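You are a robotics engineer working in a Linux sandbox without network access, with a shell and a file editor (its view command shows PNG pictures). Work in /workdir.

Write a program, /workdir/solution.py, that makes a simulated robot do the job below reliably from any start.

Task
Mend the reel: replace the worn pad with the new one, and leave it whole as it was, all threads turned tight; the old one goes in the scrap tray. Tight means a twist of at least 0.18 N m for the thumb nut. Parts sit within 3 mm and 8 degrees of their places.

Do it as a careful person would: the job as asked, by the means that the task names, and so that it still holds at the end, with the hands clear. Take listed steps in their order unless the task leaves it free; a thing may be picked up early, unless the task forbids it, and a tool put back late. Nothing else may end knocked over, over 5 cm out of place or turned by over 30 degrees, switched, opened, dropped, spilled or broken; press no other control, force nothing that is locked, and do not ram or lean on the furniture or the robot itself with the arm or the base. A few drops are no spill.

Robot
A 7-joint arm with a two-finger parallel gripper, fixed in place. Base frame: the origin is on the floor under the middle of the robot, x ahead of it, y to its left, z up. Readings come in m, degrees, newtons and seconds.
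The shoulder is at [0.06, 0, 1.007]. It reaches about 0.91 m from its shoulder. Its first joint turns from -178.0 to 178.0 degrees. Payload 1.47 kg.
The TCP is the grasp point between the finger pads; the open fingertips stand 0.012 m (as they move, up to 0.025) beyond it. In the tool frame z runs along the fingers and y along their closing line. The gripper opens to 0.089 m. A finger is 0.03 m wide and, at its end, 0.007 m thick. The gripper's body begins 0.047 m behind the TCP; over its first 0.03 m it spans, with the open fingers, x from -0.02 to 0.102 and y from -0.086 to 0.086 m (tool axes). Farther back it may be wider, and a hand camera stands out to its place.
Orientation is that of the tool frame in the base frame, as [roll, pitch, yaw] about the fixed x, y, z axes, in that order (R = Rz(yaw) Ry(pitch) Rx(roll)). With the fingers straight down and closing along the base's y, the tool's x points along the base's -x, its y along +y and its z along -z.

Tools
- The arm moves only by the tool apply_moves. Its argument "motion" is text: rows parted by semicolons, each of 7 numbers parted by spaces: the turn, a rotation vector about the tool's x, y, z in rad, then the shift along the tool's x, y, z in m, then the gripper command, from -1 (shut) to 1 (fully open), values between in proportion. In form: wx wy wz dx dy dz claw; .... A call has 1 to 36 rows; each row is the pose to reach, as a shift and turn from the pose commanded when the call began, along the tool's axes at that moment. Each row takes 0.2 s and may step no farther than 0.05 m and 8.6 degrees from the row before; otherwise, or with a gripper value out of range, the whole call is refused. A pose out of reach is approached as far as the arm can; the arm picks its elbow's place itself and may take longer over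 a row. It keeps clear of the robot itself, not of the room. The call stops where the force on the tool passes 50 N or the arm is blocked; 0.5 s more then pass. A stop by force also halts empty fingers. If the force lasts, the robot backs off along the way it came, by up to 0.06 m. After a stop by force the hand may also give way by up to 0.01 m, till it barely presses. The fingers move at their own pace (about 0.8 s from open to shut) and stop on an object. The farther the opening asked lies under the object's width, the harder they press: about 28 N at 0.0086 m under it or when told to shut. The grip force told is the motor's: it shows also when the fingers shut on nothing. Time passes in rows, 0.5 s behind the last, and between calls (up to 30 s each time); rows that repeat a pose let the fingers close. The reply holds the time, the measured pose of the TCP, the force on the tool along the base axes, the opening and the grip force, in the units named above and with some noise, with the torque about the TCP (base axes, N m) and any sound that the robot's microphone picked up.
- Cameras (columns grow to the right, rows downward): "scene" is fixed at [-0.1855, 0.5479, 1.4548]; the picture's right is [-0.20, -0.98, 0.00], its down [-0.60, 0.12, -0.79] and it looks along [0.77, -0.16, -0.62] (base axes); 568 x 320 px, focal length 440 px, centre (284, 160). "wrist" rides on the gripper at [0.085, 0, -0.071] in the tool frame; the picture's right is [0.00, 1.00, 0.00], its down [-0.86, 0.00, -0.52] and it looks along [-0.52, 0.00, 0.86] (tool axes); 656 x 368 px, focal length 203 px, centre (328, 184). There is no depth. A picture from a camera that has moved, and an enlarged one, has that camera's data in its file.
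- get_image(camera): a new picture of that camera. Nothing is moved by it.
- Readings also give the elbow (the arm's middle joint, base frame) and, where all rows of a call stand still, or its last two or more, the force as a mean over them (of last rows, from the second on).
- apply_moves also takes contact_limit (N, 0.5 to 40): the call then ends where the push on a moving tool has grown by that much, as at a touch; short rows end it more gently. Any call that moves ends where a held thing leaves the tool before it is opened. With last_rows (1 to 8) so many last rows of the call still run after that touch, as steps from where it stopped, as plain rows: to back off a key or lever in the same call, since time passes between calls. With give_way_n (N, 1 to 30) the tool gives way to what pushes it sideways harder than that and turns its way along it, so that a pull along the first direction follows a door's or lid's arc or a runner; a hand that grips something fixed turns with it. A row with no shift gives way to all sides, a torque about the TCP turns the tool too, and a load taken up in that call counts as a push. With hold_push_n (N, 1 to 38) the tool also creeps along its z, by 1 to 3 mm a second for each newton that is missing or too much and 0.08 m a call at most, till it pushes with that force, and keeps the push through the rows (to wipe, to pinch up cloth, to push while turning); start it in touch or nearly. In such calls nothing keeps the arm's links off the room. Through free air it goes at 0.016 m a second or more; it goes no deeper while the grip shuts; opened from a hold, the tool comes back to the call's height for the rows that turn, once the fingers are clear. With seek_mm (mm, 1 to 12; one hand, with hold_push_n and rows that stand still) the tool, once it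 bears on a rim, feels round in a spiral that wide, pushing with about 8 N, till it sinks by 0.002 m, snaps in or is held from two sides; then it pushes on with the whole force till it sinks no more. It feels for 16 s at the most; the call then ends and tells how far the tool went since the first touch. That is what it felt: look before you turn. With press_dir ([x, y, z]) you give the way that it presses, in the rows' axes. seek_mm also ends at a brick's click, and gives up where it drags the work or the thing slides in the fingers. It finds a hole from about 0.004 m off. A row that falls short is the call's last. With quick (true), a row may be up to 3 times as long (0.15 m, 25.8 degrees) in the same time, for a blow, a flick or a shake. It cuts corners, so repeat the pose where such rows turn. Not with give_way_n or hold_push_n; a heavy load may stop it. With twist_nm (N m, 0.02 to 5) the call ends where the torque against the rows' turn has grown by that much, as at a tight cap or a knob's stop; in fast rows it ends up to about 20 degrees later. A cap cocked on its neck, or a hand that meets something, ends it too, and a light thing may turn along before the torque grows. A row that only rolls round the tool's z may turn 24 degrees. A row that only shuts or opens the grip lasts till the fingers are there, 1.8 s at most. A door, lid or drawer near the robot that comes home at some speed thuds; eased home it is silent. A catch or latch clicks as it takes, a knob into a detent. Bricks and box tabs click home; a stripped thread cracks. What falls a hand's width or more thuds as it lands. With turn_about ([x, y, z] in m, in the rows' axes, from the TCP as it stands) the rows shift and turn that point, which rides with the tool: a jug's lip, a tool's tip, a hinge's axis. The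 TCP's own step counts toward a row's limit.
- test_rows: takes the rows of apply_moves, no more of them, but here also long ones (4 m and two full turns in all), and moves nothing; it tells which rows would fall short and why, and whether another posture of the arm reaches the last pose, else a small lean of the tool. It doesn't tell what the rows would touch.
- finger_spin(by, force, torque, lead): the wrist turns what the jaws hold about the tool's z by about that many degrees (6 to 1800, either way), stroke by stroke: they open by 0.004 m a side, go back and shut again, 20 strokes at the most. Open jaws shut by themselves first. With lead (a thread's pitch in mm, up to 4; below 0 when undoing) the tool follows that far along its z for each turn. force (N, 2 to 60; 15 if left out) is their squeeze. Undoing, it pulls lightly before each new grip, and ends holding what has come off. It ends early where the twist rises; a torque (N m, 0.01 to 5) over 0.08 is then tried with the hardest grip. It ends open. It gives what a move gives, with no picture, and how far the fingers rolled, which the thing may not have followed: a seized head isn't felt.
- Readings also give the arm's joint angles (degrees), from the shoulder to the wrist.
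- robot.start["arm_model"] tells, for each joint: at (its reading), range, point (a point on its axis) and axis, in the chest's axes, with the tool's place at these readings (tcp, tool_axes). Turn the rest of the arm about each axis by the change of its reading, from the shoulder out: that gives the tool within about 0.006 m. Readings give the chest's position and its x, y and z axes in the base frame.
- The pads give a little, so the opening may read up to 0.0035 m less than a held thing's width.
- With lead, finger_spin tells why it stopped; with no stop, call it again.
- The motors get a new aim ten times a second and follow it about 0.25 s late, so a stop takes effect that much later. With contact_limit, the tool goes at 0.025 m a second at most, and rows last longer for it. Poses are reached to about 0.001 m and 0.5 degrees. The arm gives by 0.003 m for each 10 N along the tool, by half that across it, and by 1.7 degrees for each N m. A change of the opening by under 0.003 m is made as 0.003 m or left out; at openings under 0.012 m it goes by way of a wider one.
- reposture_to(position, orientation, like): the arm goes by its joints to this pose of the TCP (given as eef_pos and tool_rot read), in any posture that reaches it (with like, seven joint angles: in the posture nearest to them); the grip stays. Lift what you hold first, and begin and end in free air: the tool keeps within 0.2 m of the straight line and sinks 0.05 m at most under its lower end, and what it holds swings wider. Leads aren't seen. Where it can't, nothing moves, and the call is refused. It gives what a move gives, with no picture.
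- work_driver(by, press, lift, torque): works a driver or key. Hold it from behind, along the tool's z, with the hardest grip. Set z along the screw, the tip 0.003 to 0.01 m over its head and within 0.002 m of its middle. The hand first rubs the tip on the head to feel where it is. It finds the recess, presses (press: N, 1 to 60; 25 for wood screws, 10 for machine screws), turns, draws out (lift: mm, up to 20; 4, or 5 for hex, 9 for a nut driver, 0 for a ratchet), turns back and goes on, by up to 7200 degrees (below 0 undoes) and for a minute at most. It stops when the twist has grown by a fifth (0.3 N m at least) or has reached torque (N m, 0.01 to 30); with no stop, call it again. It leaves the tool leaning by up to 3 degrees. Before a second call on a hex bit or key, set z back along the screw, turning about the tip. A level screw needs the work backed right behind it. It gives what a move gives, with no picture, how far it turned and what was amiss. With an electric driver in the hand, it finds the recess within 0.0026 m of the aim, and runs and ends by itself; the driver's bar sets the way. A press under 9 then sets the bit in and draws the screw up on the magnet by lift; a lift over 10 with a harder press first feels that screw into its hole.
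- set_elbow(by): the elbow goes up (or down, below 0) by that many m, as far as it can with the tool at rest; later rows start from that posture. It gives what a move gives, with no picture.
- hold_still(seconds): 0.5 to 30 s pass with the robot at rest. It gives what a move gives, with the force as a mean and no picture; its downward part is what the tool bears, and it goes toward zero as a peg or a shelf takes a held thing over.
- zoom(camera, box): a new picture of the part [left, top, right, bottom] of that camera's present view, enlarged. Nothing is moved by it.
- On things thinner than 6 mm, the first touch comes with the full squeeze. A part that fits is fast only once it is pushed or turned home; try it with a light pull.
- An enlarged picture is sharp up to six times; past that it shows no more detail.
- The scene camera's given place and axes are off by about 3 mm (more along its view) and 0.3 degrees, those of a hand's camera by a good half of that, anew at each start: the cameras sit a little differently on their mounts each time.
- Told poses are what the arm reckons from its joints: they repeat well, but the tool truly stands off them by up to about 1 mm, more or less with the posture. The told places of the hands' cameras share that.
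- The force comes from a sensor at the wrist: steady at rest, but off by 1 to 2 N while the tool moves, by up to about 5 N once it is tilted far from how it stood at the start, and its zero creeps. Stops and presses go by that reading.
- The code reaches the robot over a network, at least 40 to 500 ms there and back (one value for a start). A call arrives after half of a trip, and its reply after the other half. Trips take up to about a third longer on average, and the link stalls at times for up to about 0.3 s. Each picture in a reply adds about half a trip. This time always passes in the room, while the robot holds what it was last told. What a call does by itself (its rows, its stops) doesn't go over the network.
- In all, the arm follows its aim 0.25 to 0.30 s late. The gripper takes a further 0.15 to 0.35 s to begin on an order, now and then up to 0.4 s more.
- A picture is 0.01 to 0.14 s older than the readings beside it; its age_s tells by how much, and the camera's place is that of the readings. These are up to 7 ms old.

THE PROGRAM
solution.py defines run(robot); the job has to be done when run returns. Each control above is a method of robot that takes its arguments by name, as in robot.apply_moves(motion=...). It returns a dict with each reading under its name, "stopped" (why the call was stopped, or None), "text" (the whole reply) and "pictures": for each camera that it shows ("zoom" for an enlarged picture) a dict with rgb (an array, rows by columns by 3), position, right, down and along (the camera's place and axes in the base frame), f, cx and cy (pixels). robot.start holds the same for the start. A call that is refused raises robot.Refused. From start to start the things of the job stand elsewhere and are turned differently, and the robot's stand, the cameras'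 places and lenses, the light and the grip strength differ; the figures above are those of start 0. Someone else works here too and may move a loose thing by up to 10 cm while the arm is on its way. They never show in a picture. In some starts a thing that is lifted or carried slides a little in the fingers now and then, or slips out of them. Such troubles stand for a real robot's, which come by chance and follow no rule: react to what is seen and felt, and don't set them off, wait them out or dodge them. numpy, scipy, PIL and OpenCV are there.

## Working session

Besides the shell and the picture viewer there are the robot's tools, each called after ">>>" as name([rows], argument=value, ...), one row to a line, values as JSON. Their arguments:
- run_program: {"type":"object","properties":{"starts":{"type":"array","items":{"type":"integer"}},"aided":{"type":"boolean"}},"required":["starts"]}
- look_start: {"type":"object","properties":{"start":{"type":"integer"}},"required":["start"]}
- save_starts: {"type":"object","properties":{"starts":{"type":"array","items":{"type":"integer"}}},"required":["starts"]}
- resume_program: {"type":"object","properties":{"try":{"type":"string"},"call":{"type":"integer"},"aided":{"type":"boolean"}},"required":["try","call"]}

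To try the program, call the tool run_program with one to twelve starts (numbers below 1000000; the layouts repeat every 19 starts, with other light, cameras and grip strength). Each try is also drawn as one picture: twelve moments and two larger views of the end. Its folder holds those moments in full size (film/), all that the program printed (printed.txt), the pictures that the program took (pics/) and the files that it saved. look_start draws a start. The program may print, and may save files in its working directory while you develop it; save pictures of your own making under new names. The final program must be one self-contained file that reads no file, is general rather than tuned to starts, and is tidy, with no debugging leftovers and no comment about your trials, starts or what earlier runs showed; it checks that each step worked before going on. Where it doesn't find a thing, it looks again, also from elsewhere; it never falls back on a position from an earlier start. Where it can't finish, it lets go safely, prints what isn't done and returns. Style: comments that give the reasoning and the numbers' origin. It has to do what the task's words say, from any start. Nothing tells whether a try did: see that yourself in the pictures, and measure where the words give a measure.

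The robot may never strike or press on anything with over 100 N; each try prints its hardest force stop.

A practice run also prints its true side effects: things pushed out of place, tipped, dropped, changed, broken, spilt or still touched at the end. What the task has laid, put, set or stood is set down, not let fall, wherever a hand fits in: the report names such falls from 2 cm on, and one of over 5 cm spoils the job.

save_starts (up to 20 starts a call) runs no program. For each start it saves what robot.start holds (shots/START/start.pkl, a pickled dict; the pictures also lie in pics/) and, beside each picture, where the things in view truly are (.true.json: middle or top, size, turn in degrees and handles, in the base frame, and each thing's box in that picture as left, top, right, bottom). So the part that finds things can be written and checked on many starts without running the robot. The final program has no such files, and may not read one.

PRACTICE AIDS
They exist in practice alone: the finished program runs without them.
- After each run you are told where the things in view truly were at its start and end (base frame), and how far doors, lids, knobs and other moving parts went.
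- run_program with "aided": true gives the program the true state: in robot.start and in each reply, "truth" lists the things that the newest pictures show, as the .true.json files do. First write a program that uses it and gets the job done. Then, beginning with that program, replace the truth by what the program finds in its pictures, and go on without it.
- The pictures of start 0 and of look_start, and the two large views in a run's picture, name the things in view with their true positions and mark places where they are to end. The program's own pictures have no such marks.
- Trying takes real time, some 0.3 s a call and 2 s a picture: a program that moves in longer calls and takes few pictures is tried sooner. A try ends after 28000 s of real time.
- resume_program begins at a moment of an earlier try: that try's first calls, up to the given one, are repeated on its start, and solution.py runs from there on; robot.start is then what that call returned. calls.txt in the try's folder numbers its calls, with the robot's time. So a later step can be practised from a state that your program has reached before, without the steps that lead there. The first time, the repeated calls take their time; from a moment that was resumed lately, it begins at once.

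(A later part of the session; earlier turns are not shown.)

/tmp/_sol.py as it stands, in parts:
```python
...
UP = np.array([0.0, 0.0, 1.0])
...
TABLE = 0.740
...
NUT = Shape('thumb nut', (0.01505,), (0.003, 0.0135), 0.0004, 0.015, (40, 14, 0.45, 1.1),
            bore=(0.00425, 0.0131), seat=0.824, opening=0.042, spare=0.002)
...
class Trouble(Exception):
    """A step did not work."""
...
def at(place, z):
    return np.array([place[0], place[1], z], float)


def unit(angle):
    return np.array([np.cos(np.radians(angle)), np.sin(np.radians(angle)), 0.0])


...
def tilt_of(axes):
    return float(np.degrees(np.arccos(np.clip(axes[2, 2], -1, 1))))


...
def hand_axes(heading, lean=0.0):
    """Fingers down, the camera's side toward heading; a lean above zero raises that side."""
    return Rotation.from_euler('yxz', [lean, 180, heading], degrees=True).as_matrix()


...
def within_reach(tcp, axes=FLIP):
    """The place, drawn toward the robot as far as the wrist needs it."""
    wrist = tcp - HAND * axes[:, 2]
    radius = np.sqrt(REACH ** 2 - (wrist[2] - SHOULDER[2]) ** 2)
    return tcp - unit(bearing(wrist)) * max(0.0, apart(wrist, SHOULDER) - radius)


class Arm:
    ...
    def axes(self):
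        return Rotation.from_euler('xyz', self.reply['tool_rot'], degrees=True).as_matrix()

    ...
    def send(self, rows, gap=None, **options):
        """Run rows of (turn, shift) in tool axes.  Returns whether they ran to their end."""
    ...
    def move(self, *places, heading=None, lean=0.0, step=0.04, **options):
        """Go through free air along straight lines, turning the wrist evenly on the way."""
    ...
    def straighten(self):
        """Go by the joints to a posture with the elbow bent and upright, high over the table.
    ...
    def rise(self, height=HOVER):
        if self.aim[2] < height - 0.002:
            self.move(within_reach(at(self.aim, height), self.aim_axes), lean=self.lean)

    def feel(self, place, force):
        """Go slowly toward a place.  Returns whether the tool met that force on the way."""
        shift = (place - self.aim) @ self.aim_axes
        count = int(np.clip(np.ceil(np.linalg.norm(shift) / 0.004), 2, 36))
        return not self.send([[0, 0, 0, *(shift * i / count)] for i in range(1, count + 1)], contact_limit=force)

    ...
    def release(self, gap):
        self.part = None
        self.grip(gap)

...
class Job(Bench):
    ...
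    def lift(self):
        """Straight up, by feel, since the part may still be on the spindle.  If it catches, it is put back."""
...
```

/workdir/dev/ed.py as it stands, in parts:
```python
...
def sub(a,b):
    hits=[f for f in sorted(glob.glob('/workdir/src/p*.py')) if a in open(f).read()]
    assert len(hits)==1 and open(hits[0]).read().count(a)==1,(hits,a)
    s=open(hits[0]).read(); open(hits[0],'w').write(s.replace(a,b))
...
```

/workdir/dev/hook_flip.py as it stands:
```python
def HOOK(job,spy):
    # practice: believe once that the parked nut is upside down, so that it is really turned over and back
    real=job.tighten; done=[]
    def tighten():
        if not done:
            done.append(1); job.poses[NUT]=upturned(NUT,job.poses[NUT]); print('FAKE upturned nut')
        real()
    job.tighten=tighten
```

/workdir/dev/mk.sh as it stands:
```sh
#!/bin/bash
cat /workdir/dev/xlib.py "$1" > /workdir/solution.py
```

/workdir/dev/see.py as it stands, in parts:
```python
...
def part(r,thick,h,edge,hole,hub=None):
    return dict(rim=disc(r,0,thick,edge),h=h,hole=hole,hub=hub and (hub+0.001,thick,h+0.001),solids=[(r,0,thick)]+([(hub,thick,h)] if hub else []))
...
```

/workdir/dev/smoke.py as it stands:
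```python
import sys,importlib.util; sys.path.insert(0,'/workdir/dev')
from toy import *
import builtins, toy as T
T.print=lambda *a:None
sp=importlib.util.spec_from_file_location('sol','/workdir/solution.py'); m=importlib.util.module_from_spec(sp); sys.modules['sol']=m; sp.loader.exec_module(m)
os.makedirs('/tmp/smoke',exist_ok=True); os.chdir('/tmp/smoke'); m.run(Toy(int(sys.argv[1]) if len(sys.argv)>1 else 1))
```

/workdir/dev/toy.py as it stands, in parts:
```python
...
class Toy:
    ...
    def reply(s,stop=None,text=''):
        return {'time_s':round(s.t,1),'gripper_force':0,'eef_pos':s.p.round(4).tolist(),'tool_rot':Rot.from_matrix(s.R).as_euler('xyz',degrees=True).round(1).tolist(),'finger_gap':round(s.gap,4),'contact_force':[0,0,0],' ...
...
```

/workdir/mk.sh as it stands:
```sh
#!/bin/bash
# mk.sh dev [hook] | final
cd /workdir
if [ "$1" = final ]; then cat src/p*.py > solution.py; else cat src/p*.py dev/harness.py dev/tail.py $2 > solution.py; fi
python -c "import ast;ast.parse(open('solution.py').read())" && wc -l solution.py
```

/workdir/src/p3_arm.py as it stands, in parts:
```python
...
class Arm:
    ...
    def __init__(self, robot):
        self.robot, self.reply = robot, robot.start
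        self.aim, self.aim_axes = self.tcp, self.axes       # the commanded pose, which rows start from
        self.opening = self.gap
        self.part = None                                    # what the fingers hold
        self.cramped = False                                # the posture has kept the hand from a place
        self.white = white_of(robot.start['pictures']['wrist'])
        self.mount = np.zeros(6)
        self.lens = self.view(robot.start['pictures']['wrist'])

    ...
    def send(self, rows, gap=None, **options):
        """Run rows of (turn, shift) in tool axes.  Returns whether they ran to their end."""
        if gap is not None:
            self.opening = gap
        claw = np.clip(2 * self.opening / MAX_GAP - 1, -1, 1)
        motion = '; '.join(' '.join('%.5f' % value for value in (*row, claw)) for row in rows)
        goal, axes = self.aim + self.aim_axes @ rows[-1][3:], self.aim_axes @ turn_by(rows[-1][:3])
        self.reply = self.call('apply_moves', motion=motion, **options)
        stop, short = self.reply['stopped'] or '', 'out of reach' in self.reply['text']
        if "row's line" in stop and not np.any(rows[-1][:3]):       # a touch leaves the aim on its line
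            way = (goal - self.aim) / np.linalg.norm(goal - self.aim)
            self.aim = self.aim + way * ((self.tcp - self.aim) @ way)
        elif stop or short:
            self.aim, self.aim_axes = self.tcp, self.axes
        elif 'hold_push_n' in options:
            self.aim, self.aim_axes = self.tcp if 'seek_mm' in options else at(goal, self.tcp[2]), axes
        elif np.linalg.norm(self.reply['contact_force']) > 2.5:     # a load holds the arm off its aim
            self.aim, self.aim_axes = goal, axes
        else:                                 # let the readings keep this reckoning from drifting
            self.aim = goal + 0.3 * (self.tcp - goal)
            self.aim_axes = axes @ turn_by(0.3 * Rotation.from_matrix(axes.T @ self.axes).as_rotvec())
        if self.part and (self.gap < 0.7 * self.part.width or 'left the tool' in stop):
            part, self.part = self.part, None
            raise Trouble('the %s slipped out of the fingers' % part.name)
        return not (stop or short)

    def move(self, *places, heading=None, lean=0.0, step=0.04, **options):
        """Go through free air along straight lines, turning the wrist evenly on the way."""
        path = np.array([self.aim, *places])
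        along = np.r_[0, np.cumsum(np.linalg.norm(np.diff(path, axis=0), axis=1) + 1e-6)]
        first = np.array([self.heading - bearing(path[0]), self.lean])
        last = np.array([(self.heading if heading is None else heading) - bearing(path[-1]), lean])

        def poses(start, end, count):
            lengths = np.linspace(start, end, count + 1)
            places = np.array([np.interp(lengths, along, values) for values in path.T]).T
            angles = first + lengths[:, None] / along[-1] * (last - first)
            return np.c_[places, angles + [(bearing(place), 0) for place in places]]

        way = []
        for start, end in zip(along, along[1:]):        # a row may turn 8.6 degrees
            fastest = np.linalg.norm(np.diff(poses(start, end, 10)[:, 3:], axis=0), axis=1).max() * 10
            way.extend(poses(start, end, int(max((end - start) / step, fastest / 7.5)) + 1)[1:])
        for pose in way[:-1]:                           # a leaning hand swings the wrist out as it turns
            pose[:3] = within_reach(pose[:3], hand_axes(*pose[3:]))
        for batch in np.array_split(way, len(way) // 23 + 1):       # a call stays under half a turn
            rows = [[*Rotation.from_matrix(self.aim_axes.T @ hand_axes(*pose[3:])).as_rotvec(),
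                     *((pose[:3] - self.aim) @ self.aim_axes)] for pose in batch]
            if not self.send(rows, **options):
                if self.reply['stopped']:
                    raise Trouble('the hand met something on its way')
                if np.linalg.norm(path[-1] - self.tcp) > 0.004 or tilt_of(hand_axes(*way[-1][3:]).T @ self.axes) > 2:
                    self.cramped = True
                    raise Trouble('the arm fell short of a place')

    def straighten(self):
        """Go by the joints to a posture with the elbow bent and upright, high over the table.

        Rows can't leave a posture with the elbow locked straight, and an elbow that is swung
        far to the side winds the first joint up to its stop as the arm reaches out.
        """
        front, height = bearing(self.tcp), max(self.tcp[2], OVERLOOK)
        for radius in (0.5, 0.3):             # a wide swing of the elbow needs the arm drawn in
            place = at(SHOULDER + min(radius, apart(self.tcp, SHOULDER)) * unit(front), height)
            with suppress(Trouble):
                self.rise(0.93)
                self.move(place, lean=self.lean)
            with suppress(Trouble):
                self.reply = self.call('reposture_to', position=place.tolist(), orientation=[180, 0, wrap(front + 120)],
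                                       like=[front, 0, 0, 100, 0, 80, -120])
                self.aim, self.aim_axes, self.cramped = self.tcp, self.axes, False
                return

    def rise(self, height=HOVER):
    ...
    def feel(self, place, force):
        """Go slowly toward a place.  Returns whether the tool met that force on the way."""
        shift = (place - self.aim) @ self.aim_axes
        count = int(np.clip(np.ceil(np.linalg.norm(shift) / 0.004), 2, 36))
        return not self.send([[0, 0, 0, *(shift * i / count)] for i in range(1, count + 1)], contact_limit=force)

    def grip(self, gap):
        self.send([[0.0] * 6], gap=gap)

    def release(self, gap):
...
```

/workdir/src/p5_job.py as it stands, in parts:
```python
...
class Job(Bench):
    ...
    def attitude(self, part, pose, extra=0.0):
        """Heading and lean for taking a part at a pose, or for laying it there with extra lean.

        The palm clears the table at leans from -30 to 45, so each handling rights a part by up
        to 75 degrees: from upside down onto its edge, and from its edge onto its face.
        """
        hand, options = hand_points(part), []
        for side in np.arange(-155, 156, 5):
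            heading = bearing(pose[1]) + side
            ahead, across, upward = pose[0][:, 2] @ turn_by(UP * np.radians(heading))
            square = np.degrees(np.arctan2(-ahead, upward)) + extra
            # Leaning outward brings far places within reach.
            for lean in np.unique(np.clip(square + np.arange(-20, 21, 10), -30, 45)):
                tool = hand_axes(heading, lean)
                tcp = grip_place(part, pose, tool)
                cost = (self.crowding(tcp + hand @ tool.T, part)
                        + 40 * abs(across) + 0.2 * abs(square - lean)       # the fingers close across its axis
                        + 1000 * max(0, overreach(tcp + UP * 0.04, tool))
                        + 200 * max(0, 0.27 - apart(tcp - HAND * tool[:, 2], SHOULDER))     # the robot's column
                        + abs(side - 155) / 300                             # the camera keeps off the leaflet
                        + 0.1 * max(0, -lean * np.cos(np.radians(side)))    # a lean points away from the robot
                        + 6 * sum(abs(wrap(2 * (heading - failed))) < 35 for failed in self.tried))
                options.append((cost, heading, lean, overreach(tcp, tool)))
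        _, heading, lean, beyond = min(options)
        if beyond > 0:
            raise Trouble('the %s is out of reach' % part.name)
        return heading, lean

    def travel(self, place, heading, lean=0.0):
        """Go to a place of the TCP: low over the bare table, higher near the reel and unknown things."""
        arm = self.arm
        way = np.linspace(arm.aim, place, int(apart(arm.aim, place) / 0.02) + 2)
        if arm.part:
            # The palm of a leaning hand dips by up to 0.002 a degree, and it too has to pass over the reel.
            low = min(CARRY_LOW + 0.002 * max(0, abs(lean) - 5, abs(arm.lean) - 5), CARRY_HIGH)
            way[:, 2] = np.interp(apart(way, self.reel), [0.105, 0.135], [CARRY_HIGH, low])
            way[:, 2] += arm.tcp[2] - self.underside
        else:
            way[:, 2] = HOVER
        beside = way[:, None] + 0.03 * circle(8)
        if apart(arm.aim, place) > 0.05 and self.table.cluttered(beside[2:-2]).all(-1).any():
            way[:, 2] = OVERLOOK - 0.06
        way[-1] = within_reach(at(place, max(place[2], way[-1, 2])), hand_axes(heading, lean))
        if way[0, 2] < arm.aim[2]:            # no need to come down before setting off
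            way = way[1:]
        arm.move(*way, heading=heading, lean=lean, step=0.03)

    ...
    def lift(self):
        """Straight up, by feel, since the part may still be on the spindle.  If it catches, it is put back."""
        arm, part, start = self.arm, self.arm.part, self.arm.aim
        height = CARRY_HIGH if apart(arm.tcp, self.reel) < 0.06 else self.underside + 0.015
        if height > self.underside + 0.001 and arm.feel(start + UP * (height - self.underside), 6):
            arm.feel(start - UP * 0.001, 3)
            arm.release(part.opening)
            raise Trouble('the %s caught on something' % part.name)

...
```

```bash
cd /workdir && cat dev/ed.py && cat > /tmp/e.py <<'EOF'
import sys; sys.path.insert(0,'/workdir/dev')
from ed import *
sub('''        count = int(np.clip(np.ceil(np.linalg.norm(shift) / 0.004), 2, 36))
        return not self.send([[0, 0, 0, *(shift * i / count)] for i in range(1, count + 1)], contact_limit=force)
''','''        count = int(np.clip(np.ceil(np.linalg.norm(shift) / 0.004), 2, 36))
        self.send([[0, 0, 0, *(shift * i / count)] for i in range(1, count + 1)], contact_limit=force)
        if not self.reply['stopped']:
            self.check_arrival(place, self.axes)
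        return bool(self.reply['stopped'])
''')
sub('''                if np.linalg.norm(path[-1] - self.tcp) > 0.004 or tilt_of(hand_axes(*way[-1][3:]).T @ self.axes) > 2:
                    self.cramped = True
                    raise Trouble('the arm fell short of a place')
''','''                self.check_arrival(path[-1], hand_axes(*way[-1][3:]))

    def check_arrival(self, place, axes):
        if np.linalg.norm(place - self.tcp) > 0.004 or tilt_of(axes.T @ self.axes) > 2:
            self.cramped = True
            raise Trouble('the arm fell short of a place')
''')
sub('''                        + 0.1 * max(0, -lean * np.cos(np.radians(side)))    # a lean points away from the robot
''','''                        + 0.1 * max(0, abs(lean * unit(side)[0]) - 10)      # the wrist is freest to the sides
''')
sub('''        if way[0, 2] < arm.aim[2]:            # no need to come down before setting off
            way = way[1:]
''','''        if abs(heading - arm.heading) > 20 and max(abs(lean), abs(arm.lean)) > 20:
            # Turned at a steep lean, the wrist flips over and winds up to its stop; so it turns upright.
            upright = [within_reach(point + 0.03 * UP) for point in way]
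            arm.move(upright[0])
            arm.move(*upright[1:], heading=heading, step=0.03)
            way = way[-1:]
        elif way[0, 2] < arm.aim[2]:          # no need to come down before setting off
            way = way[1:]
''')
sub('''            arm.feel(start - UP * 0.001, 3)
            arm.release(part.opening)
            raise''','''            if arm.feel(start - UP * 0.003, 3):
                arm.release(part.opening)
            raise''')
sub('''        if arm.part:
            self.lift()
        else:
            arm.release(max(arm.gap + 0.012, NUT.opening))
        if arm.cramped:
            arm.straighten()
        elif not arm.part:
            arm.rise()
''','''        with suppress(Trouble):
            if arm.part:
                self.lift()
            else:
                arm.release(max(arm.gap + 0.012, NUT.opening))
                arm.rise()
        if arm.cramped:
            arm.straighten()
''')
sub('''            if arm.part:
                arm.feel(at(arm.aim, TABLE), 3)
                arm.release(arm.part.opening)
''','''            if arm.part and arm.feel(at(arm.aim, TABLE), 3):
                arm.release(arm.part.opening)
''')
EOF
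python /tmp/e.py && ./mk.sh dev dev/hook_flip.py && timeout 560 python dev/smoke.py 2>&1 | tail -8
```

```text
import glob
def sub(a,b):
    hits=[f for f in sorted(glob.glob('/workdir/src/p*.py')) if a in open(f).read()]
    assert len(hits)==1 and open(hits[0]).read().count(a)==1,(hits,a)
    s=open(hits[0]).read(); open(hits[0],'w').write(s.replace(a,b))
def between(a,z,b):
    hits=[f for f in sorted(glob.glob('/workdir/src/p*.py')) if a in open(f).read()]
    assert len(hits)==1 and open(hits[0]).read().count(a)==1,(hits,a)
    s=open(hits[0]).read(); i=s.index(a); j=s.index(z,i+len(a)) if z else len(s); open(hits[0],'w').write(s[:i]+b+s[j:])
1472 solution.py
t=260 n=187 FAKE upturned nut
t=283 n=206 Trying again: the thumb nut sat badly in the fingers.
t=379 n=256 Done: the reel is whole with the new pad, the nut is tight and the worn pad is in the tray.
real min 1
```

```bash
cd /workdir && cat > /tmp/e.py <<'EOF'
import sys; sys.path.insert(0,'/workdir/dev')
from ed import *
sub('''        shift = (place - self.aim) @ self.aim_axes
        count = int(np.clip''','''        axes = self.aim_axes
        shift = (place - self.aim) @ axes
        count = int(np.clip''')
sub("self.check_arrival(place, self.axes)","self.check_arrival(place, axes)")
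EOF
python /tmp/e.py && ./mk.sh dev dev/hook_flip.py && timeout 560 python dev/smoke.py 2>&1 | tail -3
```

```text
1473 solution.py
t=283 n=206 Trying again: the thumb nut sat badly in the fingers.
t=379 n=256 Done: the reel is whole with the new pad, the nut is tight and the worn pad is in the tray.
real min 1
```

>>> run_program(starts=[78,80,81,83,86,91], aided=true)

```text
start 78: the program ran to its end; ended at 587 s after 334 calls; force stops 0; side effects: none; picture: runs/021_start78/film.png
truly, at the start (base frame, m): reel base middle [0.436, 0.534, 0.789], turned -52.0 degrees; new pad middle [0.243, 0.553, 0.744], turned 88.0 degrees; white reel flange middle [0.436, 0.534, 0.79], turned -52.0 degrees; satin ribbon roll middle [0.436, 0.534, 0.795], turned -52.0 degrees; blue reel flange middle [0.436, 0.534, 0.816], turned -52.0 degrees; thumb nut middle [0.436, 0.534, 0.831], turned -52.0 degrees; scrap tray top [0.444, 0.283, 0.744], turned 116.0 degrees; green serger cone middle [-0.036, 0.771, 0.787], turned -135.0 degrees; thread mast middle [0.085, 0.891, 0.835], turned -135.0 degrees; cone holder middle [-0.135, 0.827, 0.76], turned -135.0 degrees; yellow serger cone middle [-0.05, 0.898, 0.787], turned -135.0 degrees; mast block middle [0.085, 0.891, 0.76], turned -45.0 degrees
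truly, at the end (base frame, m): reel base middle [0.436, 0.534, 0.789], turned -52.0 degrees; white reel flange middle [0.436, 0.535, 0.79], turned -52.0 degrees; blue reel flange middle [0.436, 0.535, 0.816], turned -52.0 degrees; thumb nut middle [0.436, 0.534, 0.831], turned -1.0 degrees; worn pad middle [0.444, 0.285, 0.748], turned -74.0 degrees; scrap tray top [0.444, 0.283, 0.744], turned 116.0 degrees; leaflet middle [0.506, 0.76, 0.873], turned -40.0 degrees; scrap tray middle [0.444, 0.283, 0.75], turned 116.0 degrees; pink blossom middle [0.658, 0.262, 0.744], turned -135.0 degrees; leaf pair middle [0.583, 0.195, 0.744], turned -70.0 degrees; flower center middle [0.527, 0.145, 0.748], turned -135.0 degrees
t=336 n=193 FAKE upturned nut
t=373 n=215 Trying again: the thumb nut sat badly in the fingers.
t=407 n=236 Trying again: the thumb nut sat badly in the fingers.
t=439 n=258 Trying again: the thumb nut sat badly in the fingers.
t=475 n=280 Trying again: the thumb nut sat badly in the fingers.
t=584 n=332 Done: the reel is whole with the new pad, the nut is tight and the worn pad is in the tray.
real min 41

start 80: the program ran to its end; ended at 550 s after 338 calls; force stops 0; side effects: none; picture: runs/021_start80/film.png
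truly, at the start (base frame, m): reel base middle [0.298, 0.462, 0.789], turned -83.0 degrees; new pad middle [0.502, 0.437, 0.744], turned 32.0 degrees; white reel flange middle [0.298, 0.462, 0.79], turned -83.0 degrees; satin ribbon roll middle [0.298, 0.462, 0.795], turned -83.0 degrees; blue reel flange middle [0.298, 0.462, 0.816], turned -83.0 degrees; thumb nut middle [0.298, 0.462, 0.831], turned -83.0 degrees; scrap tray top [0.553, 0.248, 0.744], turned -166.0 degrees; flower center middle [0.597, 0.074, 0.748], turned -135.0 degrees; scrap tray middle [0.553, 0.248, 0.75], turned -166.0 degrees; leaf pair middle [0.654, 0.124, 0.744], turned -70.0 degrees; leaf pair middle [0.651, 0.014, 0.744], turned -35.0 degrees; flower center middle [0.718, 0.053, 0.748], turned -135.0 degrees; pink blossom middle [0.728, 0.191, 0.744], turned -135.0 degrees; purple blossom middle [0.781, 0.117, 0.744], turned -118.0 degrees
truly, at the end (base frame, m): reel base middle [0.298, 0.462, 0.789], turned -83.0 degrees; white reel flange middle [0.298, 0.463, 0.79], turned -82.0 degrees; satin ribbon roll middle [0.298, 0.463, 0.795], turned -84.0 degrees; blue reel flange middle [0.297, 0.462, 0.816], turned -82.0 degrees; thumb nut middle [0.298, 0.462, 0.831], turned -88.0 degrees; worn pad middle [0.552, 0.249, 0.748], turned -177.0 degrees; scrap tray top [0.553, 0.248, 0.744], turned -166.0 degrees; leaflet middle [0.532, 0.717, 0.873], turned -35.0 degrees; scrap tray middle [0.553, 0.248, 0.75], turned -166.0 degrees; green serger cone middle [0.035, 0.7, 0.787], turned -135.0 degrees; thread mast middle [0.155, 0.82, 0.835], turned -135.0 degrees; mast block middle [0.155, 0.82, 0.76], turned -45.0 degrees
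t=316 n=194 FAKE upturned nut
t=341 n=214 Trying again: the thumb nut sat badly in the fingers.
t=379 n=238 Trying again: the thumb nut sat badly in the fingers.
t=400 n=257 Trying again: the thumb nut sat badly in the fingers.
t=440 n=281 Trying again: the thumb nut sat badly in the fingers.
t=547 n=336 Done: the reel is whole with the new pad, the nut is tight and the worn pad is in the tray.
real min 40

start 81: the program ran to its end; ended at 580 s after 313 calls; force stops 0; side effects: none; picture: runs/021_start81/film.png
truly, at the start (base frame, m): reel base middle [0.329, 0.589, 0.789], turned -45.0 degrees; new pad middle [0.541, 0.473, 0.744], turned -23.0 degrees; white reel flange middle [0.329, 0.589, 0.79], turned -45.0 degrees; blue reel flange middle [0.329, 0.589, 0.816], turned -45.0 degrees; thumb nut middle [0.329, 0.589, 0.831], turned -45.0 degrees; scrap tray top [0.5, 0.28, 0.744], turned 80.0 degrees; flower center middle [0.597, 0.145, 0.748], turned -135.0 degrees; scrap tray middle [0.5, 0.28, 0.75], turned 80.0 degrees; leaf pair middle [0.651, 0.085, 0.744], turned -35.0 degrees; leaf pair middle [0.654, 0.195, 0.744], turned -70.0 degrees; flower center middle [0.718, 0.124, 0.748], turned -135.0 degrees
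truly, at the end (base frame, m): reel base middle [0.329, 0.589, 0.789], turned -45.0 degrees; white reel flange middle [0.329, 0.59, 0.79], turned -47.0 degrees; blue reel flange middle [0.33, 0.59, 0.816], turned -47.0 degrees; thumb nut middle [0.329, 0.589, 0.831], turned 173.0 degrees; worn pad middle [0.5, 0.28, 0.748], turned -81.0 degrees; scrap tray top [0.5, 0.28, 0.744], turned 80.0 degrees; leaflet middle [0.619, 0.705, 0.873], turned -38.0 degrees; thread mast middle [0.155, 0.891, 0.835], turned -135.0 degrees; green serger cone middle [0.035, 0.771, 0.787], turned -135.0 degrees; mast block middle [0.155, 0.891, 0.76], turned -45.0 degrees; scrap tray middle [0.5, 0.28, 0.75], turned 80.0 degrees
t=355 n=192 FAKE upturned nut
t=385 n=212 Trying again: the thumb nut sat badly in the fingers.
t=430 n=237 Trying again: the thumb nut sat badly in the fingers.
t=456 n=256 Trying again: the thumb nut sat badly in the fingers.
t=576 n=311 Done: the reel is whole with the new pad, the nut is tight and the worn pad is in the tray.
real min 40

start 83: the program ran to its end; ended at 850 s after 703 calls; force stops 0; side effects: none; picture: runs/021_start83/film.png
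truly, at the start (base frame, m): reel base middle [0.174, 0.567, 0.789], turned -15.0 degrees; new pad middle [0.382, 0.456, 0.744], turned -85.0 degrees; white reel flange middle [0.174, 0.567, 0.79], turned -15.0 degrees; satin ribbon roll middle [0.174, 0.567, 0.795], turned -15.0 degrees; blue reel flange middle [0.174, 0.567, 0.816], turned -15.0 degrees; thumb nut middle [0.174, 0.567, 0.831], turned -15.0 degrees; scrap tray top [0.439, 0.286, 0.744], turned -65.0 degrees; thread mast middle [0.014, 0.82, 0.835], turned -135.0 degrees; green serger cone middle [-0.106, 0.7, 0.787], turned -135.0 degrees
truly, at the end (base frame, m): reel base middle [0.174, 0.567, 0.789], turned -15.0 degrees; white reel flange middle [0.174, 0.567, 0.79], turned -13.0 degrees; satin ribbon roll middle [0.174, 0.568, 0.795], turned -16.0 degrees; blue reel flange middle [0.174, 0.567, 0.816], turned -12.0 degrees; thumb nut middle [0.174, 0.567, 0.831], turned -23.0 degrees; worn pad middle [0.438, 0.287, 0.748], turned -62.0 degrees; scrap tray top [0.439, 0.286, 0.744], turned -65.0 degrees; leaflet middle [0.437, 0.632, 0.873], turned -46.0 degrees; thread mast middle [0.014, 0.82, 0.835], turned -135.0 degrees; green serger cone middle [-0.106, 0.7, 0.787], turned -135.0 degrees; mast block middle [0.014, 0.82, 0.76], turned -45.0 degrees; yellow serger cone middle [-0.12, 0.827, 0.787], turned -135.0 degrees; scrap tray middle [0.439, 0.286, 0.75], turned -65.0 degrees
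t=328 n=203 FAKE upturned nut
t=353 n=223 Trying again: the thumb nut sat badly in the fingers.
t=390 n=247 Trying again: the thumb nut sat badly in the fingers.
t=411 n=266 Trying again: the thumb nut sat badly in the fingers.
t=450 n=290 Trying again: the thumb nut sat badly in the fingers.
t=847 n=701 Done: the reel is whole with the new pad, the nut is tight and the worn pad is in the tray.
real min 84

start 86: the program ran to its end; ended at 580 s after 363 calls; force stops 0; side effects: none; picture: runs/021_start86/film.png
truly, at the start (base frame, m): reel base middle [0.297, 0.518, 0.789], turned -40.0 degrees; new pad middle [0.45, 0.296, 0.744], turned 82.0 degrees; white reel flange middle [0.297, 0.518, 0.79], turned -40.0 degrees; satin ribbon roll middle [0.297, 0.518, 0.795], turned -40.0 degrees; blue reel flange middle [0.297, 0.518, 0.816], turned -40.0 degrees; thumb nut middle [0.297, 0.518, 0.831], turned -40.0 degrees; scrap tray top [0.52, 0.439, 0.744], turned -137.0 degrees
truly, at the end (base frame, m): reel base middle [0.297, 0.518, 0.789], turned -40.0 degrees; white reel flange middle [0.297, 0.518, 0.79], turned -39.0 degrees; satin ribbon roll middle [0.297, 0.519, 0.795], turned -55.0 degrees; blue reel flange middle [0.297, 0.518, 0.816], turned -39.0 degrees; thumb nut middle [0.297, 0.518, 0.831], turned 113.0 degrees; worn pad middle [0.52, 0.439, 0.748], turned -113.0 degrees; scrap tray top [0.52, 0.439, 0.744], turned -137.0 degrees; scrap tray middle [0.52, 0.439, 0.75], turned -137.0 degrees; leaflet middle [0.583, 0.757, 0.873], turned -53.0 degrees; green serger cone middle [0.035, 0.771, 0.787], turned -135.0 degrees; mast block middle [0.155, 0.891, 0.76], turned -45.0 degrees
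t=336 n=210 FAKE upturned nut
t=363 n=232 Trying again: the thumb nut sat badly in the fingers.
t=396 n=256 Trying again: the thumb nut sat badly in the fingers.
t=426 n=278 Trying again: the thumb nut sat badly in the fingers.
t=457 n=300 Trying again: the thumb nut sat badly in the fingers.
t=578 n=361 Done: the reel is whole with the new pad, the nut is tight and the worn pad is in the tray.
real min 39

start 91: the program ran to its end; ended at 520 s after 336 calls; force stops 0; side effects: none; picture: runs/021_start91/film.png
truly, at the start (base frame, m): reel base middle [0.296, 0.492, 0.789], turned -17.0 degrees; new pad middle [0.368, 0.248, 0.744], turned -86.0 degrees; white reel flange middle [0.296, 0.492, 0.79], turned -17.0 degrees; satin ribbon roll middle [0.296, 0.492, 0.795], turned -17.0 degrees; blue reel flange middle [0.296, 0.492, 0.816], turned -17.0 degrees; thumb nut middle [0.296, 0.492, 0.831], turned -17.0 degrees; scrap tray top [0.486, 0.394, 0.744], turned 64.0 degrees; green serger cone middle [-0.035, 0.629, 0.787], turned -135.0 degrees; thread mast middle [0.085, 0.75, 0.835], turned -135.0 degrees; cone holder middle [-0.134, 0.686, 0.76], turned -135.0 degrees; yellow serger cone middle [-0.05, 0.757, 0.787], turned -135.0 degrees; mast block middle [0.085, 0.75, 0.76], turned -45.0 degrees
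truly, at the end (base frame, m): reel base middle [0.296, 0.492, 0.789], turned -17.0 degrees; white reel flange middle [0.296, 0.492, 0.79], turned -22.0 degrees; blue reel flange middle [0.296, 0.492, 0.816], turned -18.0 degrees; thumb nut middle [0.296, 0.492, 0.831], turned 6.0 degrees; worn pad middle [0.486, 0.393, 0.748], turned -41.0 degrees; scrap tray top [0.486, 0.394, 0.744], turned 64.0 degrees; scrap tray middle [0.486, 0.394, 0.75], turned 64.0 degrees; leaflet middle [0.573, 0.637, 0.873], turned -40.0 degrees; thread mast middle [0.085, 0.75, 0.835], turned -135.0 degrees; mast block middle [0.085, 0.75, 0.76], turned -45.0 degrees; green serger cone middle [-0.035, 0.629, 0.787], turned -135.0 degrees
t=284 n=186 FAKE upturned nut
t=308 n=206 Trying again: the thumb nut sat badly in the fingers.
t=346 n=230 Trying again: the thumb nut sat badly in the fingers.
t=367 n=249 Trying again: the thumb nut sat badly in the fingers.
t=405 n=273 Trying again: the thumb nut sat badly in the fingers.
t=517 n=334 Done: the reel is whole with the new pad, the nut is tight and the worn pad is in the tray.
real min 38
```

```bash
cd /workdir && for d in runs/021_*; do echo $d $(grep '^    thumb nut' $d/log.txt | tail -1); done; seg(){ awk -v a=$2 -v b=$3 '$1 ~ /^[0-9]+$/ {p=($1>=a && $1<=b)} p' runs/$1/log.txt | grep -v -E '^    (reel base|white|satin|blue|worn|new|scrap|reel_)' | cut -c1-${4:-200}; }; seg 021_start83 303 330 | sed 's/J \[.*\] *//' | grep -v zoom; echo; awk '$1>330 && $1 ~ /^[0-9]+$/' runs/021_start83/log.txt | grep -v -E 'mv1  t|zoom' | sed -E 's/J \[[^]]*\] *//' | cut -c1-190 | head -50
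```

```text
runs/021_start78 thumb nut [0.436, 0.534, 0.831] -1.0 0 [0.824, 0.839] 332
runs/021_start80 thumb nut [0.298, 0.462, 0.831] -88.0 0 [0.824, 0.839] 336
runs/021_start81 thumb nut [0.329, 0.589, 0.831] 173.0 0 [0.824, 0.839] 311
runs/021_start83 thumb nut [0.174, 0.567, 0.831] -23.0 0 [0.824, 0.839] 701
runs/021_start86 thumb nut [0.297, 0.518, 0.831] 113.0 0 [0.824, 0.839] 361
runs/021_start91 thumb nut [0.296, 0.492, 0.831] 6.0 0 [0.824, 0.839] 334
303 [13s] mv11  t 467.1 [0.1731, 0.5677, 0.878] [179.9, 0.0, -123.9] F [-0.7, -0.7, -0.5] T [0.09, -0.11, -0.02] gap 0.0281 27.8 
      fit tighten>tighten>put_on>centre>see_held thumb 0.96 | thumb nut [0.1725, 0.5683, 0.8515] tilt 0.4 
      fit tighten>tighten>put_on>centre>see_reel>fit_reel reel 1.00 spindle 0.17 white 0.87 blue 0.96 thumb 0.53 | blue flange [0.1733, 0.5675, 0.8078] tilt 0.0 reel [0.1734, 0.5674] yaw 165.3
306 [4s] mv1  t 468.5 [0.1735, 0.5666, 0.8698] [-179.9, -0.5, -123.8] F [-0.6, -0.5, -0.3] T [0.06, -0.11, -0.01] gap 0.0281 28.4 
307 [14s] mv4 {'contact_limit': 4} t 470.2 [0.1742, 0.567, 0.8571] [-179.9, -0.5, -123.8] F [-0.5, -0.5, 0.6] T [0.04, -0.11, -0.02] gap 0.0281 27.7 STOP in row 4: 
308 [17s] mv14 {'hold_push_n': 4} t 471.4 [0.1742, 0.567, 0.857] [-179.8, -0.4, -155.2] F [-0.1, -0.9, 0.8] T [0.05, -0.13, -0.02] gap 0.0281 27.7 STOP in row 3: th
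309 [9s] mv1  t 472.7 [0.1742, 0.5671, 0.8571] [-179.8, -0.4, -155.2] F [-0.7, -0.3, 0.1] T [0.04, -0.12, -0.01] gap 0.042 0.0 
310 [3s] mv3  t 473.9 [0.1741, 0.5672, 0.857] [179.7, -0.6, -123.8] F [-0.8, -0.6, 0.0] T [0.08, -0.13, -0.02] gap 0.042 0.1 
      fit tighten>tighten>screw_in>reach_nut>check_top>see_reel>fit_reel reel 0.98 white 0.87 blue 0.86 thumb 0.99 | thumb nut [0.1738, 0.5674, 0.8312] tilt 0.0 reel [0.1737, 0.5675] yaw 165.3
312 [2s] mv1  t 475.1 [0.1742, 0.5672, 0.8569] [179.8, -0.6, -123.9] F [-0.6, -0.6, 0.4] T [0.08, -0.1, -0.02] gap 0.042 0.0 
313 [2s] mv2 {'contact_limit': 4} t 476.2 [0.1733, 0.5676, 0.8583] [179.8, -0.6, -123.9] F [-0.7, -0.6, 0.3] T [0.08, -0.11, -0.02] gap 0.042 0.1 ['stops so far: 1
314 [20s] mv15 {'hold_push_n': 4} t 478.8 [0.1744, 0.5667, 0.8583] [-179.8, -0.3, -149.9] F [0.0, -1.3, 0.3] T [0.11, -0.18, 0.01] gap 0.0296 28.4 STOP in row 4: th
315 [9s] mv1  t 479.7 [0.1744, 0.5668, 0.8583] [-179.8, -0.3, -152.1] F [-0.3, -0.8, 0.5] T [0.08, -0.13, 0.01] gap 0.0296 27.7 
316 [7s] mv1  t 480.5 [0.1744, 0.5668, 0.8583] [-179.8, -0.3, -153.9] F [-0.5, -0.6, 0.5] T [0.08, -0.14, 0.01] gap 0.0296 28.0 
317 [9s] mv1  t 481.4 [0.1744, 0.5668, 0.8583] [-179.8, -0.3, -155.8] F [-0.5, -0.3, 0.6] T [0.03, -0.12, 0.01] gap 0.0296 27.8 
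318 [8s] mv1  t 482.3 [0.1744, 0.5668, 0.8583] [-179.8, -0.3, -158.0] F [-0.6, -0.5, 0.1] T [0.05, -0.1, 0.0] gap 0.0296 28.2 
319 [6s] mv1  t 483.1 [0.1744, 0.5668, 0.8583] [-179.8, -0.3, -158.0] F [-0.8, -0.2, 0.1] T [0.02, -0.11, -0.05] gap 0.0296 27.6 STOP in row 1: the arm was blocked 
320 [6s] mv1  t 483.8 [0.1744, 0.5668, 0.8583] [-179.8, -0.3, -158.0] F [-0.8, -0.3, 0.4] T [0.03, -0.12, -0.04] gap 0.0296 28.1 STOP in row 1: the arm was blocked 
321 [7s] mv1  t 484.6 [0.1744, 0.5668, 0.8583] [-179.8, -0.3, -158.1] F [-0.6, -0.6, 0.4] T [0.07, -0.09, -0.04] gap 0.0296 28.0 STOP in row 1: the arm was blocked 
322 [6s] mv1  t 485.3 [0.1744, 0.5668, 0.8583] [-179.8, -0.3, -158.0] F [-0.6, -0.6, 0.2] T [0.08, -0.1, -0.04] gap 0.0296 27.9 STOP in row 1: the arm was blocked (
323 [6s] mv1  t 486.0 [0.1744, 0.5668, 0.8583] [-179.8, -0.3, -158.0] F [-0.8, -0.4, 0.4] T [0.04, -0.13, -0.04] gap 0.0296 28.1 STOP in row 1: the arm was blocked 
324 [8s] mv1  t 486.8 [0.1744, 0.5668, 0.8583] [-179.8, -0.3, -158.1] F [-0.6, -0.1, 0.2] T [0.01, -0.09, -0.04] gap 0.0296 27.7 STOP in row 1: the arm was blocked 
325 [6s] mv1  t 487.5 [0.1744, 0.5668, 0.8583] [-179.8, -0.3, -158.1] F [-0.6, -0.1, 0.4] T [0.01, -0.1, -0.04] gap 0.0296 27.8 STOP in row 1: the arm was blocked (
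326 [7s] mv1  t 488.3 [0.1744, 0.5668, 0.8583] [-179.8, -0.3, -158.1] F [-0.4, -0.4, 0.3] T [0.04, -0.07, -0.04] gap 0.0296 27.9 STOP in row 1: the arm was blocked 
327 [5s] mv1  t 489.0 [0.1744, 0.5668, 0.8583] [-179.8, -0.3, -158.1] F [-0.5, -0.4, 0.3] T [0.05, -0.09, -0.04] gap 0.0296 27.4 STOP in row 1: the arm was blocked 
328 [7s] mv1  t 489.7 [0.1744, 0.5668, 0.8583] [-179.8, -0.3, -158.1] F [-0.5, -0.1, 0.0] T [0.02, -0.08, -0.04] gap 0.0296 27.8 STOP in row 1: the arm was blocked 
329 [6s] mv1  t 490.4 [0.1744, 0.5668, 0.8583] [-179.8, -0.3, -158.1] F [-0.4, -0.4, 0.5] T [0.05, -0.07, -0.04] gap 0.0296 27.9 STOP in row 1: the arm was blocked 
330 [5s] mv1  t 491.1 [0.1744, 0.5668, 0.8583] [-179.8, -0.3, -158.1] F [-0.5, -0.1, 0.4] T [0.01, -0.08, -0.04] gap 0.0296 28.4 STOP in row 1: the arm was blocked 

355 [8s] mv3  t 510.5 [0.1742, 0.5671, 0.8584] [-179.8, -0.3, -123.6] F [-0.5, -0.3, 0.5] T [0.04, -0.08, -0.02] gap 0.0417 0.0 ['stops so far: 38']
358 [2s] mv2 {'contact_limit': 4} t 512.8 [0.1731, 0.5676, 0.8572] [-179.8, -0.3, -123.8] F [-0.5, -0.4, 0.5] T [0.05, -0.08, -0.01] gap 0.0417 0.0 ['stops so far: 38']
359 [21s] mv15 {'hold_push_n': 4} t 515.1 [0.1742, 0.5669, 0.8572] [-179.8, -0.5, -141.9] F [-0.2, -1.2, 0.6] T [0.08, -0.16, 0.0] gap 0.0299 28.1 STOP in row 4: the arm was blocked (arm nea
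400 [10s] mv3  t 547.4 [0.1742, 0.567, 0.8572] [-179.9, -0.6, -123.7] F [-0.8, -0.6, 0.4] T [0.07, -0.13, -0.01] gap 0.042 0.0 ['stops so far: 75']
402 [18s] mv15 {'hold_push_n': 4} t 549.9 [0.1741, 0.5668, 0.8572] [-179.9, -0.6, -134.4] F [-0.5, -0.2, 0.5] T [0.05, -0.17, 0.01] gap 0.0275 27.9 STOP in row 3: the arm was blocked (arm ne
445 [3s] mv4  t 584.4 [0.1743, 0.5667, 0.8848] [179.9, 0.1, -123.7] F [-0.5, -0.4, 0.4] T [0.04, -0.08, -0.02] gap 0.042 0.1 ['stops so far: 110']
446 [2s] mv2  t 585.5 [0.1741, 0.567, 0.8852] [179.9, 0.2, -123.8] F [-0.5, -0.3, 0.7] T [0.03, -0.08, -0.02] gap 0.042 0.1 ['stops so far: 110']
448 [3s] mv7 {'contact_limit': 4} t 587.9 [0.1736, 0.567, 0.8578] [179.9, 0.1, -123.8] F [-0.7, -0.6, 0.8] T [0.08, -0.11, -0.02] gap 0.042 0.0 ['stops so far: 110']
449 [15s] mv15 {'hold_push_n': 4} t 590.0 [0.1741, 0.5666, 0.858] [179.9, 0.1, -128.2] F [-0.2, -1.0, 0.7] T [0.05, -0.11, 0.0] gap 0.0299 28.4 STOP in row 3: the arm was blocked (arm near t
490 [5s] mv2  t 622.7 [0.1743, 0.567, 0.8581] [-180.0, 0.1, -123.6] F [-0.5, -0.3, 0.7] T [0.05, -0.08, -0.02] gap 0.042 0.0 ['stops so far: 146']
493 [2s] mv2 {'contact_limit': 4} t 625.0 [0.1734, 0.5673, 0.857] [180.0, 0.1, -123.7] F [-0.7, -0.4, 0.4] T [0.06, -0.1, -0.02] gap 0.042 0.0 ['stops so far: 146']
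494 [16s] mv15 {'hold_push_n': 4} t 627.3 [0.1739, 0.5667, 0.8565] [-179.9, 0.2, -140.3] F [-0.1, -1.3, 0.4] T [0.03, -0.17, 0.01] gap 0.0275 28.0 STOP in row 4: the arm was blocked (arm nea
535 [8s] mv3  t 660.2 [0.174, 0.5667, 0.8565] [-179.8, 0.2, -123.6] F [-0.1, -0.7, 0.5] T [0.11, -0.02, -0.02] gap 0.042 0.1 ['stops so far: 175']
537 [2s] mv2 {'contact_limit': 4} t 661.5 [0.1742, 0.5666, 0.8575] [-179.9, 0.2, -123.8] F [-0.3, -0.7, 0.5] T [0.1, -0.05, -0.02] gap 0.042 0.0 ['stops so far: 175']
538 [18s] mv15 {'hold_push_n': 4} t 663.9 [0.174, 0.5667, 0.8576] [-179.9, 0.2, -146.9] F [-0.3, -0.7, 0.5] T [0.07, -0.08, 0.0] gap 0.0275 27.7 STOP in row 4: the arm was blocked (arm near 
579 [7s] mv3  t 696.5 [0.1742, 0.5664, 0.8579] [-179.8, 0.0, -123.7] F [-0.6, -0.5, 0.7] T [0.06, -0.11, -0.02] gap 0.042 0.1 ['stops so far: 207']
582 [2s] mv2 {'contact_limit': 4} t 698.8 [0.1731, 0.5673, 0.8574] [-179.8, 0.0, -123.9] F [-0.6, -0.7, 0.4] T [0.1, -0.11, -0.02] gap 0.042 0.0 ['stops so far: 207']
583 [20s] mv15 {'hold_push_n': 4} t 701.2 [0.1741, 0.5666, 0.8564] [-179.8, 0.0, -146.9] F [0.8, -1.6, 0.6] T [0.11, -0.05, 0.0] gap 0.0275 27.7 STOP in row 4: the arm was blocked (arm near 
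624 [6s] mv3  t 733.2 [0.1738, 0.5669, 0.8564] [-179.9, -0.2, -123.7] F [-0.6, -0.4, 0.7] T [0.06, -0.1, -0.02] gap 0.042 0.1 ['stops so far: 243']
627 [2s] mv2 {'contact_limit': 4} t 735.4 [0.174, 0.5672, 0.8575] [-179.8, -0.2, -123.9] F [-0.7, -0.8, 0.3] T [0.11, -0.11, -0.02] gap 0.042 0.1 ['stops so far: 243']
628 [18s] mv15 {'hold_push_n': 4} t 738.0 [0.1744, 0.5669, 0.8575] [-179.8, -0.1, -169.4] F [0.1, -1.6, 0.7] T [0.15, -0.07, 0.01] gap 0.0296 28.3 STOP in row 5: the arm was blocked (arm nea
669 [8s] mv4  t 771.3 [0.1751, 0.567, 0.8578] [-179.9, 0.0, -123.9] F [-0.7, -0.6, 0.7] T [0.09, -0.12, -0.02] gap 0.0417 0.1 ['stops so far: 279']
672 [3s] mv2 {'contact_limit': 4} t 773.5 [0.1734, 0.567, 0.8562] [-179.9, 0.0, -124.1] F [-0.8, -0.8, 0.4] T [0.12, -0.13, -0.02] gap 0.0417 0.0 ['stops so far: 279']
673 [66s] mv15 {'twist_nm': 0.15} t 778.3 [0.1742, 0.5666, 0.8553] [-179.8, -0.1, -79.3] F [2.3, -1.2, 0.6] T [0.07, -0.06, 0.01] gap 0.0275 28.2 ['stops so far: 279']
674 [15s] mv15  t 782.4 [0.1727, 0.5667, 0.8557] [-179.9, -0.1, -123.5] F [-0.3, -0.4, 0.5] T [0.06, -0.07, -0.02] gap 0.042 0.0 ['stops so far: 279']
677 [60s] mv15 {'twist_nm': 0.15} t 787.8 [0.1741, 0.5664, 0.854] [-179.8, -0.1, -78.9] F [2.1, -1.1, 0.6] T [0.1, -0.09, 0.01] gap 0.0275 28.0 ['stops so far: 279']
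678 [19s] mv15  t 792.1 [0.1744, 0.567, 0.854] [-179.9, 0.0, -123.5] F [-0.4, -0.6, 0.2] T [0.08, -0.09, -0.02] gap 0.042 0.0 ['stops so far: 279']
680 [59s] mv15 {'twist_nm': 0.15} t 796.5 [0.1743, 0.5666, 0.8533] [-179.9, -0.1, -79.0] F [-0.7, -0.8, 0.5] T [0.05, -0.12, -0.01] gap 0.0275 27.8 ['stops so far: 279']
681 [16s] mv15  t 800.5 [0.174, 0.5667, 0.8535] [-179.8, -0.1, -123.4] F [-0.3, -0.6, 0.7] T [0.08, -0.07, -0.02] gap 0.042 0.0 ['stops so far: 279']
684 [120s] mv36 {'twist_nm': 0.15} t 810.5 [0.1739, 0.5674, 0.8524] [180.0, 0.0, -79.0] F [0.6, -0.8, 0.5] T [0.09, -0.11, -0.04] gap 0.0275 27.7 ['stops so far: 279']
685 [15s] mv15  t 814.6 [0.1734, 0.5679, 0.8526] [179.7, 0.1, -123.5] F [-0.5, -0.5, 0.4] T [0.05, -0.1, -0.02] gap 0.042 0.0 ['stops so far: 279']
688 [108s] mv36 {'twist_nm': 0.15} t 824.0 [0.174, 0.5667, 0.8515] [-180.0, -0.2, -79.1] F [2.4, -2.0, 0.7] T [0.01, -0.07, -0.01] gap 0.0275 27.8 ['stops so far: 279']
689 [16s] mv15  t 828.1 [0.1739, 0.5669, 0.8508] [-179.9, -0.1, -123.8] F [-0.8, -0.6, 0.4] T [0.08, -0.13, -0.02] gap 0.042 0.1 ['stops so far: 279']
691 [106s] mv36 {'twist_nm': 0.15} t 836.2 [0.1743, 0.5667, 0.8497] [-179.9, -0.1, -36.3] F [1.3, -0.1, 0.4] T [0.27, -0.18, -0.18] gap 0.0275 28.0 STOP in row 33: the torque grew by the amo
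692 [11s] mv5  t 838.5 [0.1743, 0.5666, 0.8509] [179.9, -0.2, 54.1] F [-0.5, -0.2, 0.5] T [0.01, -0.09, -0.01] gap 0.042 0.1 ['stops so far: 279']
703 [3s] mv2  t 850.2 [0.1741, 0.567, 0.9498] [179.9, -0.3, 43.9] F [-0.4, -0.5, 0.4] T [0.07, -0.08, -0.01] gap 0.0541 0.0 ['stops so far: 279']
```

```bash
cd /workdir && grep -E '^(303|307|308|314|319|628|673) ' runs/021_start83/log.txt | sed -E 's/.*J \[/J [/' ; grep -l 'arm was blocked (arm near' runs/*/log.txt; grep -m2 'near' runs/021_start83/calls.txt | cut -c1-400; for d in runs/016_* runs/021_*; do echo -n "$d "; grep 'hold_push_n' $d/log.txt | head -1 | sed -E 's/.*J \[/J [/' | cut -c1-60; done
```

```text
J [-67, -32, 138, 97, 24, 60, -173]  
J [-68, -34, 139, 98, 26, 58, -174] STOP in row 4: the force on the tool changed by as much as was aske 
J [-64, -36, 134, 97, 30, 60, -145] STOP in row 3: the arm was blocked (arm near the robot's body); the ['stops so far: 1']
J [-64, -36, 134, 97, 30, 60, -150] STOP in row 4: the arm was blocked (arm near the robot's body); the ['stops so far: 2']
J [-63, -37, 132, 97, 31, 60, -143] STOP in row 1: the arm was blocked (arm near the robot's body); the ['stops so far: 3']
J [-63, -37, 133, 97, 31, 60, -131] STOP in row 5: the arm was blocked (arm near the robot's body); the ['stops so far: 244']
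J [-64, -36, 135, 98, 29, 58, 140]  ['stops so far: 279']
runs/021_start83/log.txt
runs/016_start107 J [15, -2, 31, 139, 2, 43, 156]  
runs/016_start108 J [62, 50, -23, 65, 19, 69, 149]  
runs/016_start70 J [66, 52, -31, 64, 26, 71, 146]  
runs/016_start77 J [86, 43, -40, 85, 29, 64, 141]  
runs/016_start79 J [82, 20, -25, 112, 11, 50, 150]  
runs/016_start85 J [44, 7, 23, 129, -4, 45, 160]  
runs/016_start87 J [60, 54, -24, 58, 20, 72, 149]  
runs/016_start88 J [13, -2, 33, 139, 2, 43, 156]  
runs/016_start89 J [71, 55, -42, 63, 35, 74, 142]  
runs/016_start90 J [81, 14, -11, 119, 4, 47, 155]  
runs/016_start92 J [88, 10, -12, 125, 3, 46, 156]  
runs/016_start93 J [77, 61, -40, 52, 35, 78, 144]  
runs/021_start78 J [85, 53, -49, 72, 40, 72, 138]  
runs/021_start80 J [53, 17, 10, 114, -4, 49, 160]  
runs/021_start81 J [76, 42, -15, 76, 11, 63, 152]  
runs/021_start83 J [-64, -36, 134, 97, 30, 60, -145] STOP in row 3: the arm w
runs/021_start86 J [83, 27, -21, 101, 12, 54, 150]  
runs/021_start91 J [82, 23, -19, 108, 9, 51, 151]  
```

```bash
cd /workdir && grep -h -o 'STOP in row [0-9]*: .\{0,48\}' runs/01[3-9]_*/log.txt runs/021_*/log.txt | sed -E 's/row [0-9]+//' | cut -c1-52 | sort | uniq -c | sort -rn | head; grep -h 'blocked' runs/0*/log.txt | grep -v 'arm near' | cut -c1-240 | head -5
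```

```text
    679 STOP in : the force on the tool changed by as much a
    279 STOP in : the arm was blocked (arm near the robot's 
     37 STOP in : the torque grew by the amount asked; the c
      8 STOP in : the held thing left the tool; the commande
```

```bash
cd /workdir && cat > /tmp/e.py <<'EOF'
import sys; sys.path.insert(0,'/workdir/dev')
from ed import *
sub('''            raise Trouble('the %s slipped out of the fingers' % part.name)
        return not (stop or short)
''','''            raise Trouble('the %s slipped out of the fingers' % part.name)
        if 'blocked' in stop:
            self.cramped = True
            raise Trouble('the arm was blocked')
        return not (stop or short)
''')
sub('''            way = way[-1:]
        elif''','''            way, arm.cramped = way[-1:], True
        elif''')
sub('''        self.cramped = False                                # the posture has kept the hand from a place
''','''        self.cramped = False                                # the posture is likely to hinder the hand
''')
EOF
python /tmp/e.py && ./mk.sh dev dev/hook_drop.py && timeout 560 python dev/smoke.py 2>&1 | tail -5
```

```text
1498 solution.py
t=133 n=90 Trying again: the blue flange slipped out of the fingers.
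DROP ('ribbon roll', True) 0.110 from the reel
t=283 n=207 Trying again: the ribbon roll slipped out of the fingers.
t=436 n=305 Done: the reel is whole with the new pad, the nut is tight and the worn pad is in the tray.
real min 1
```

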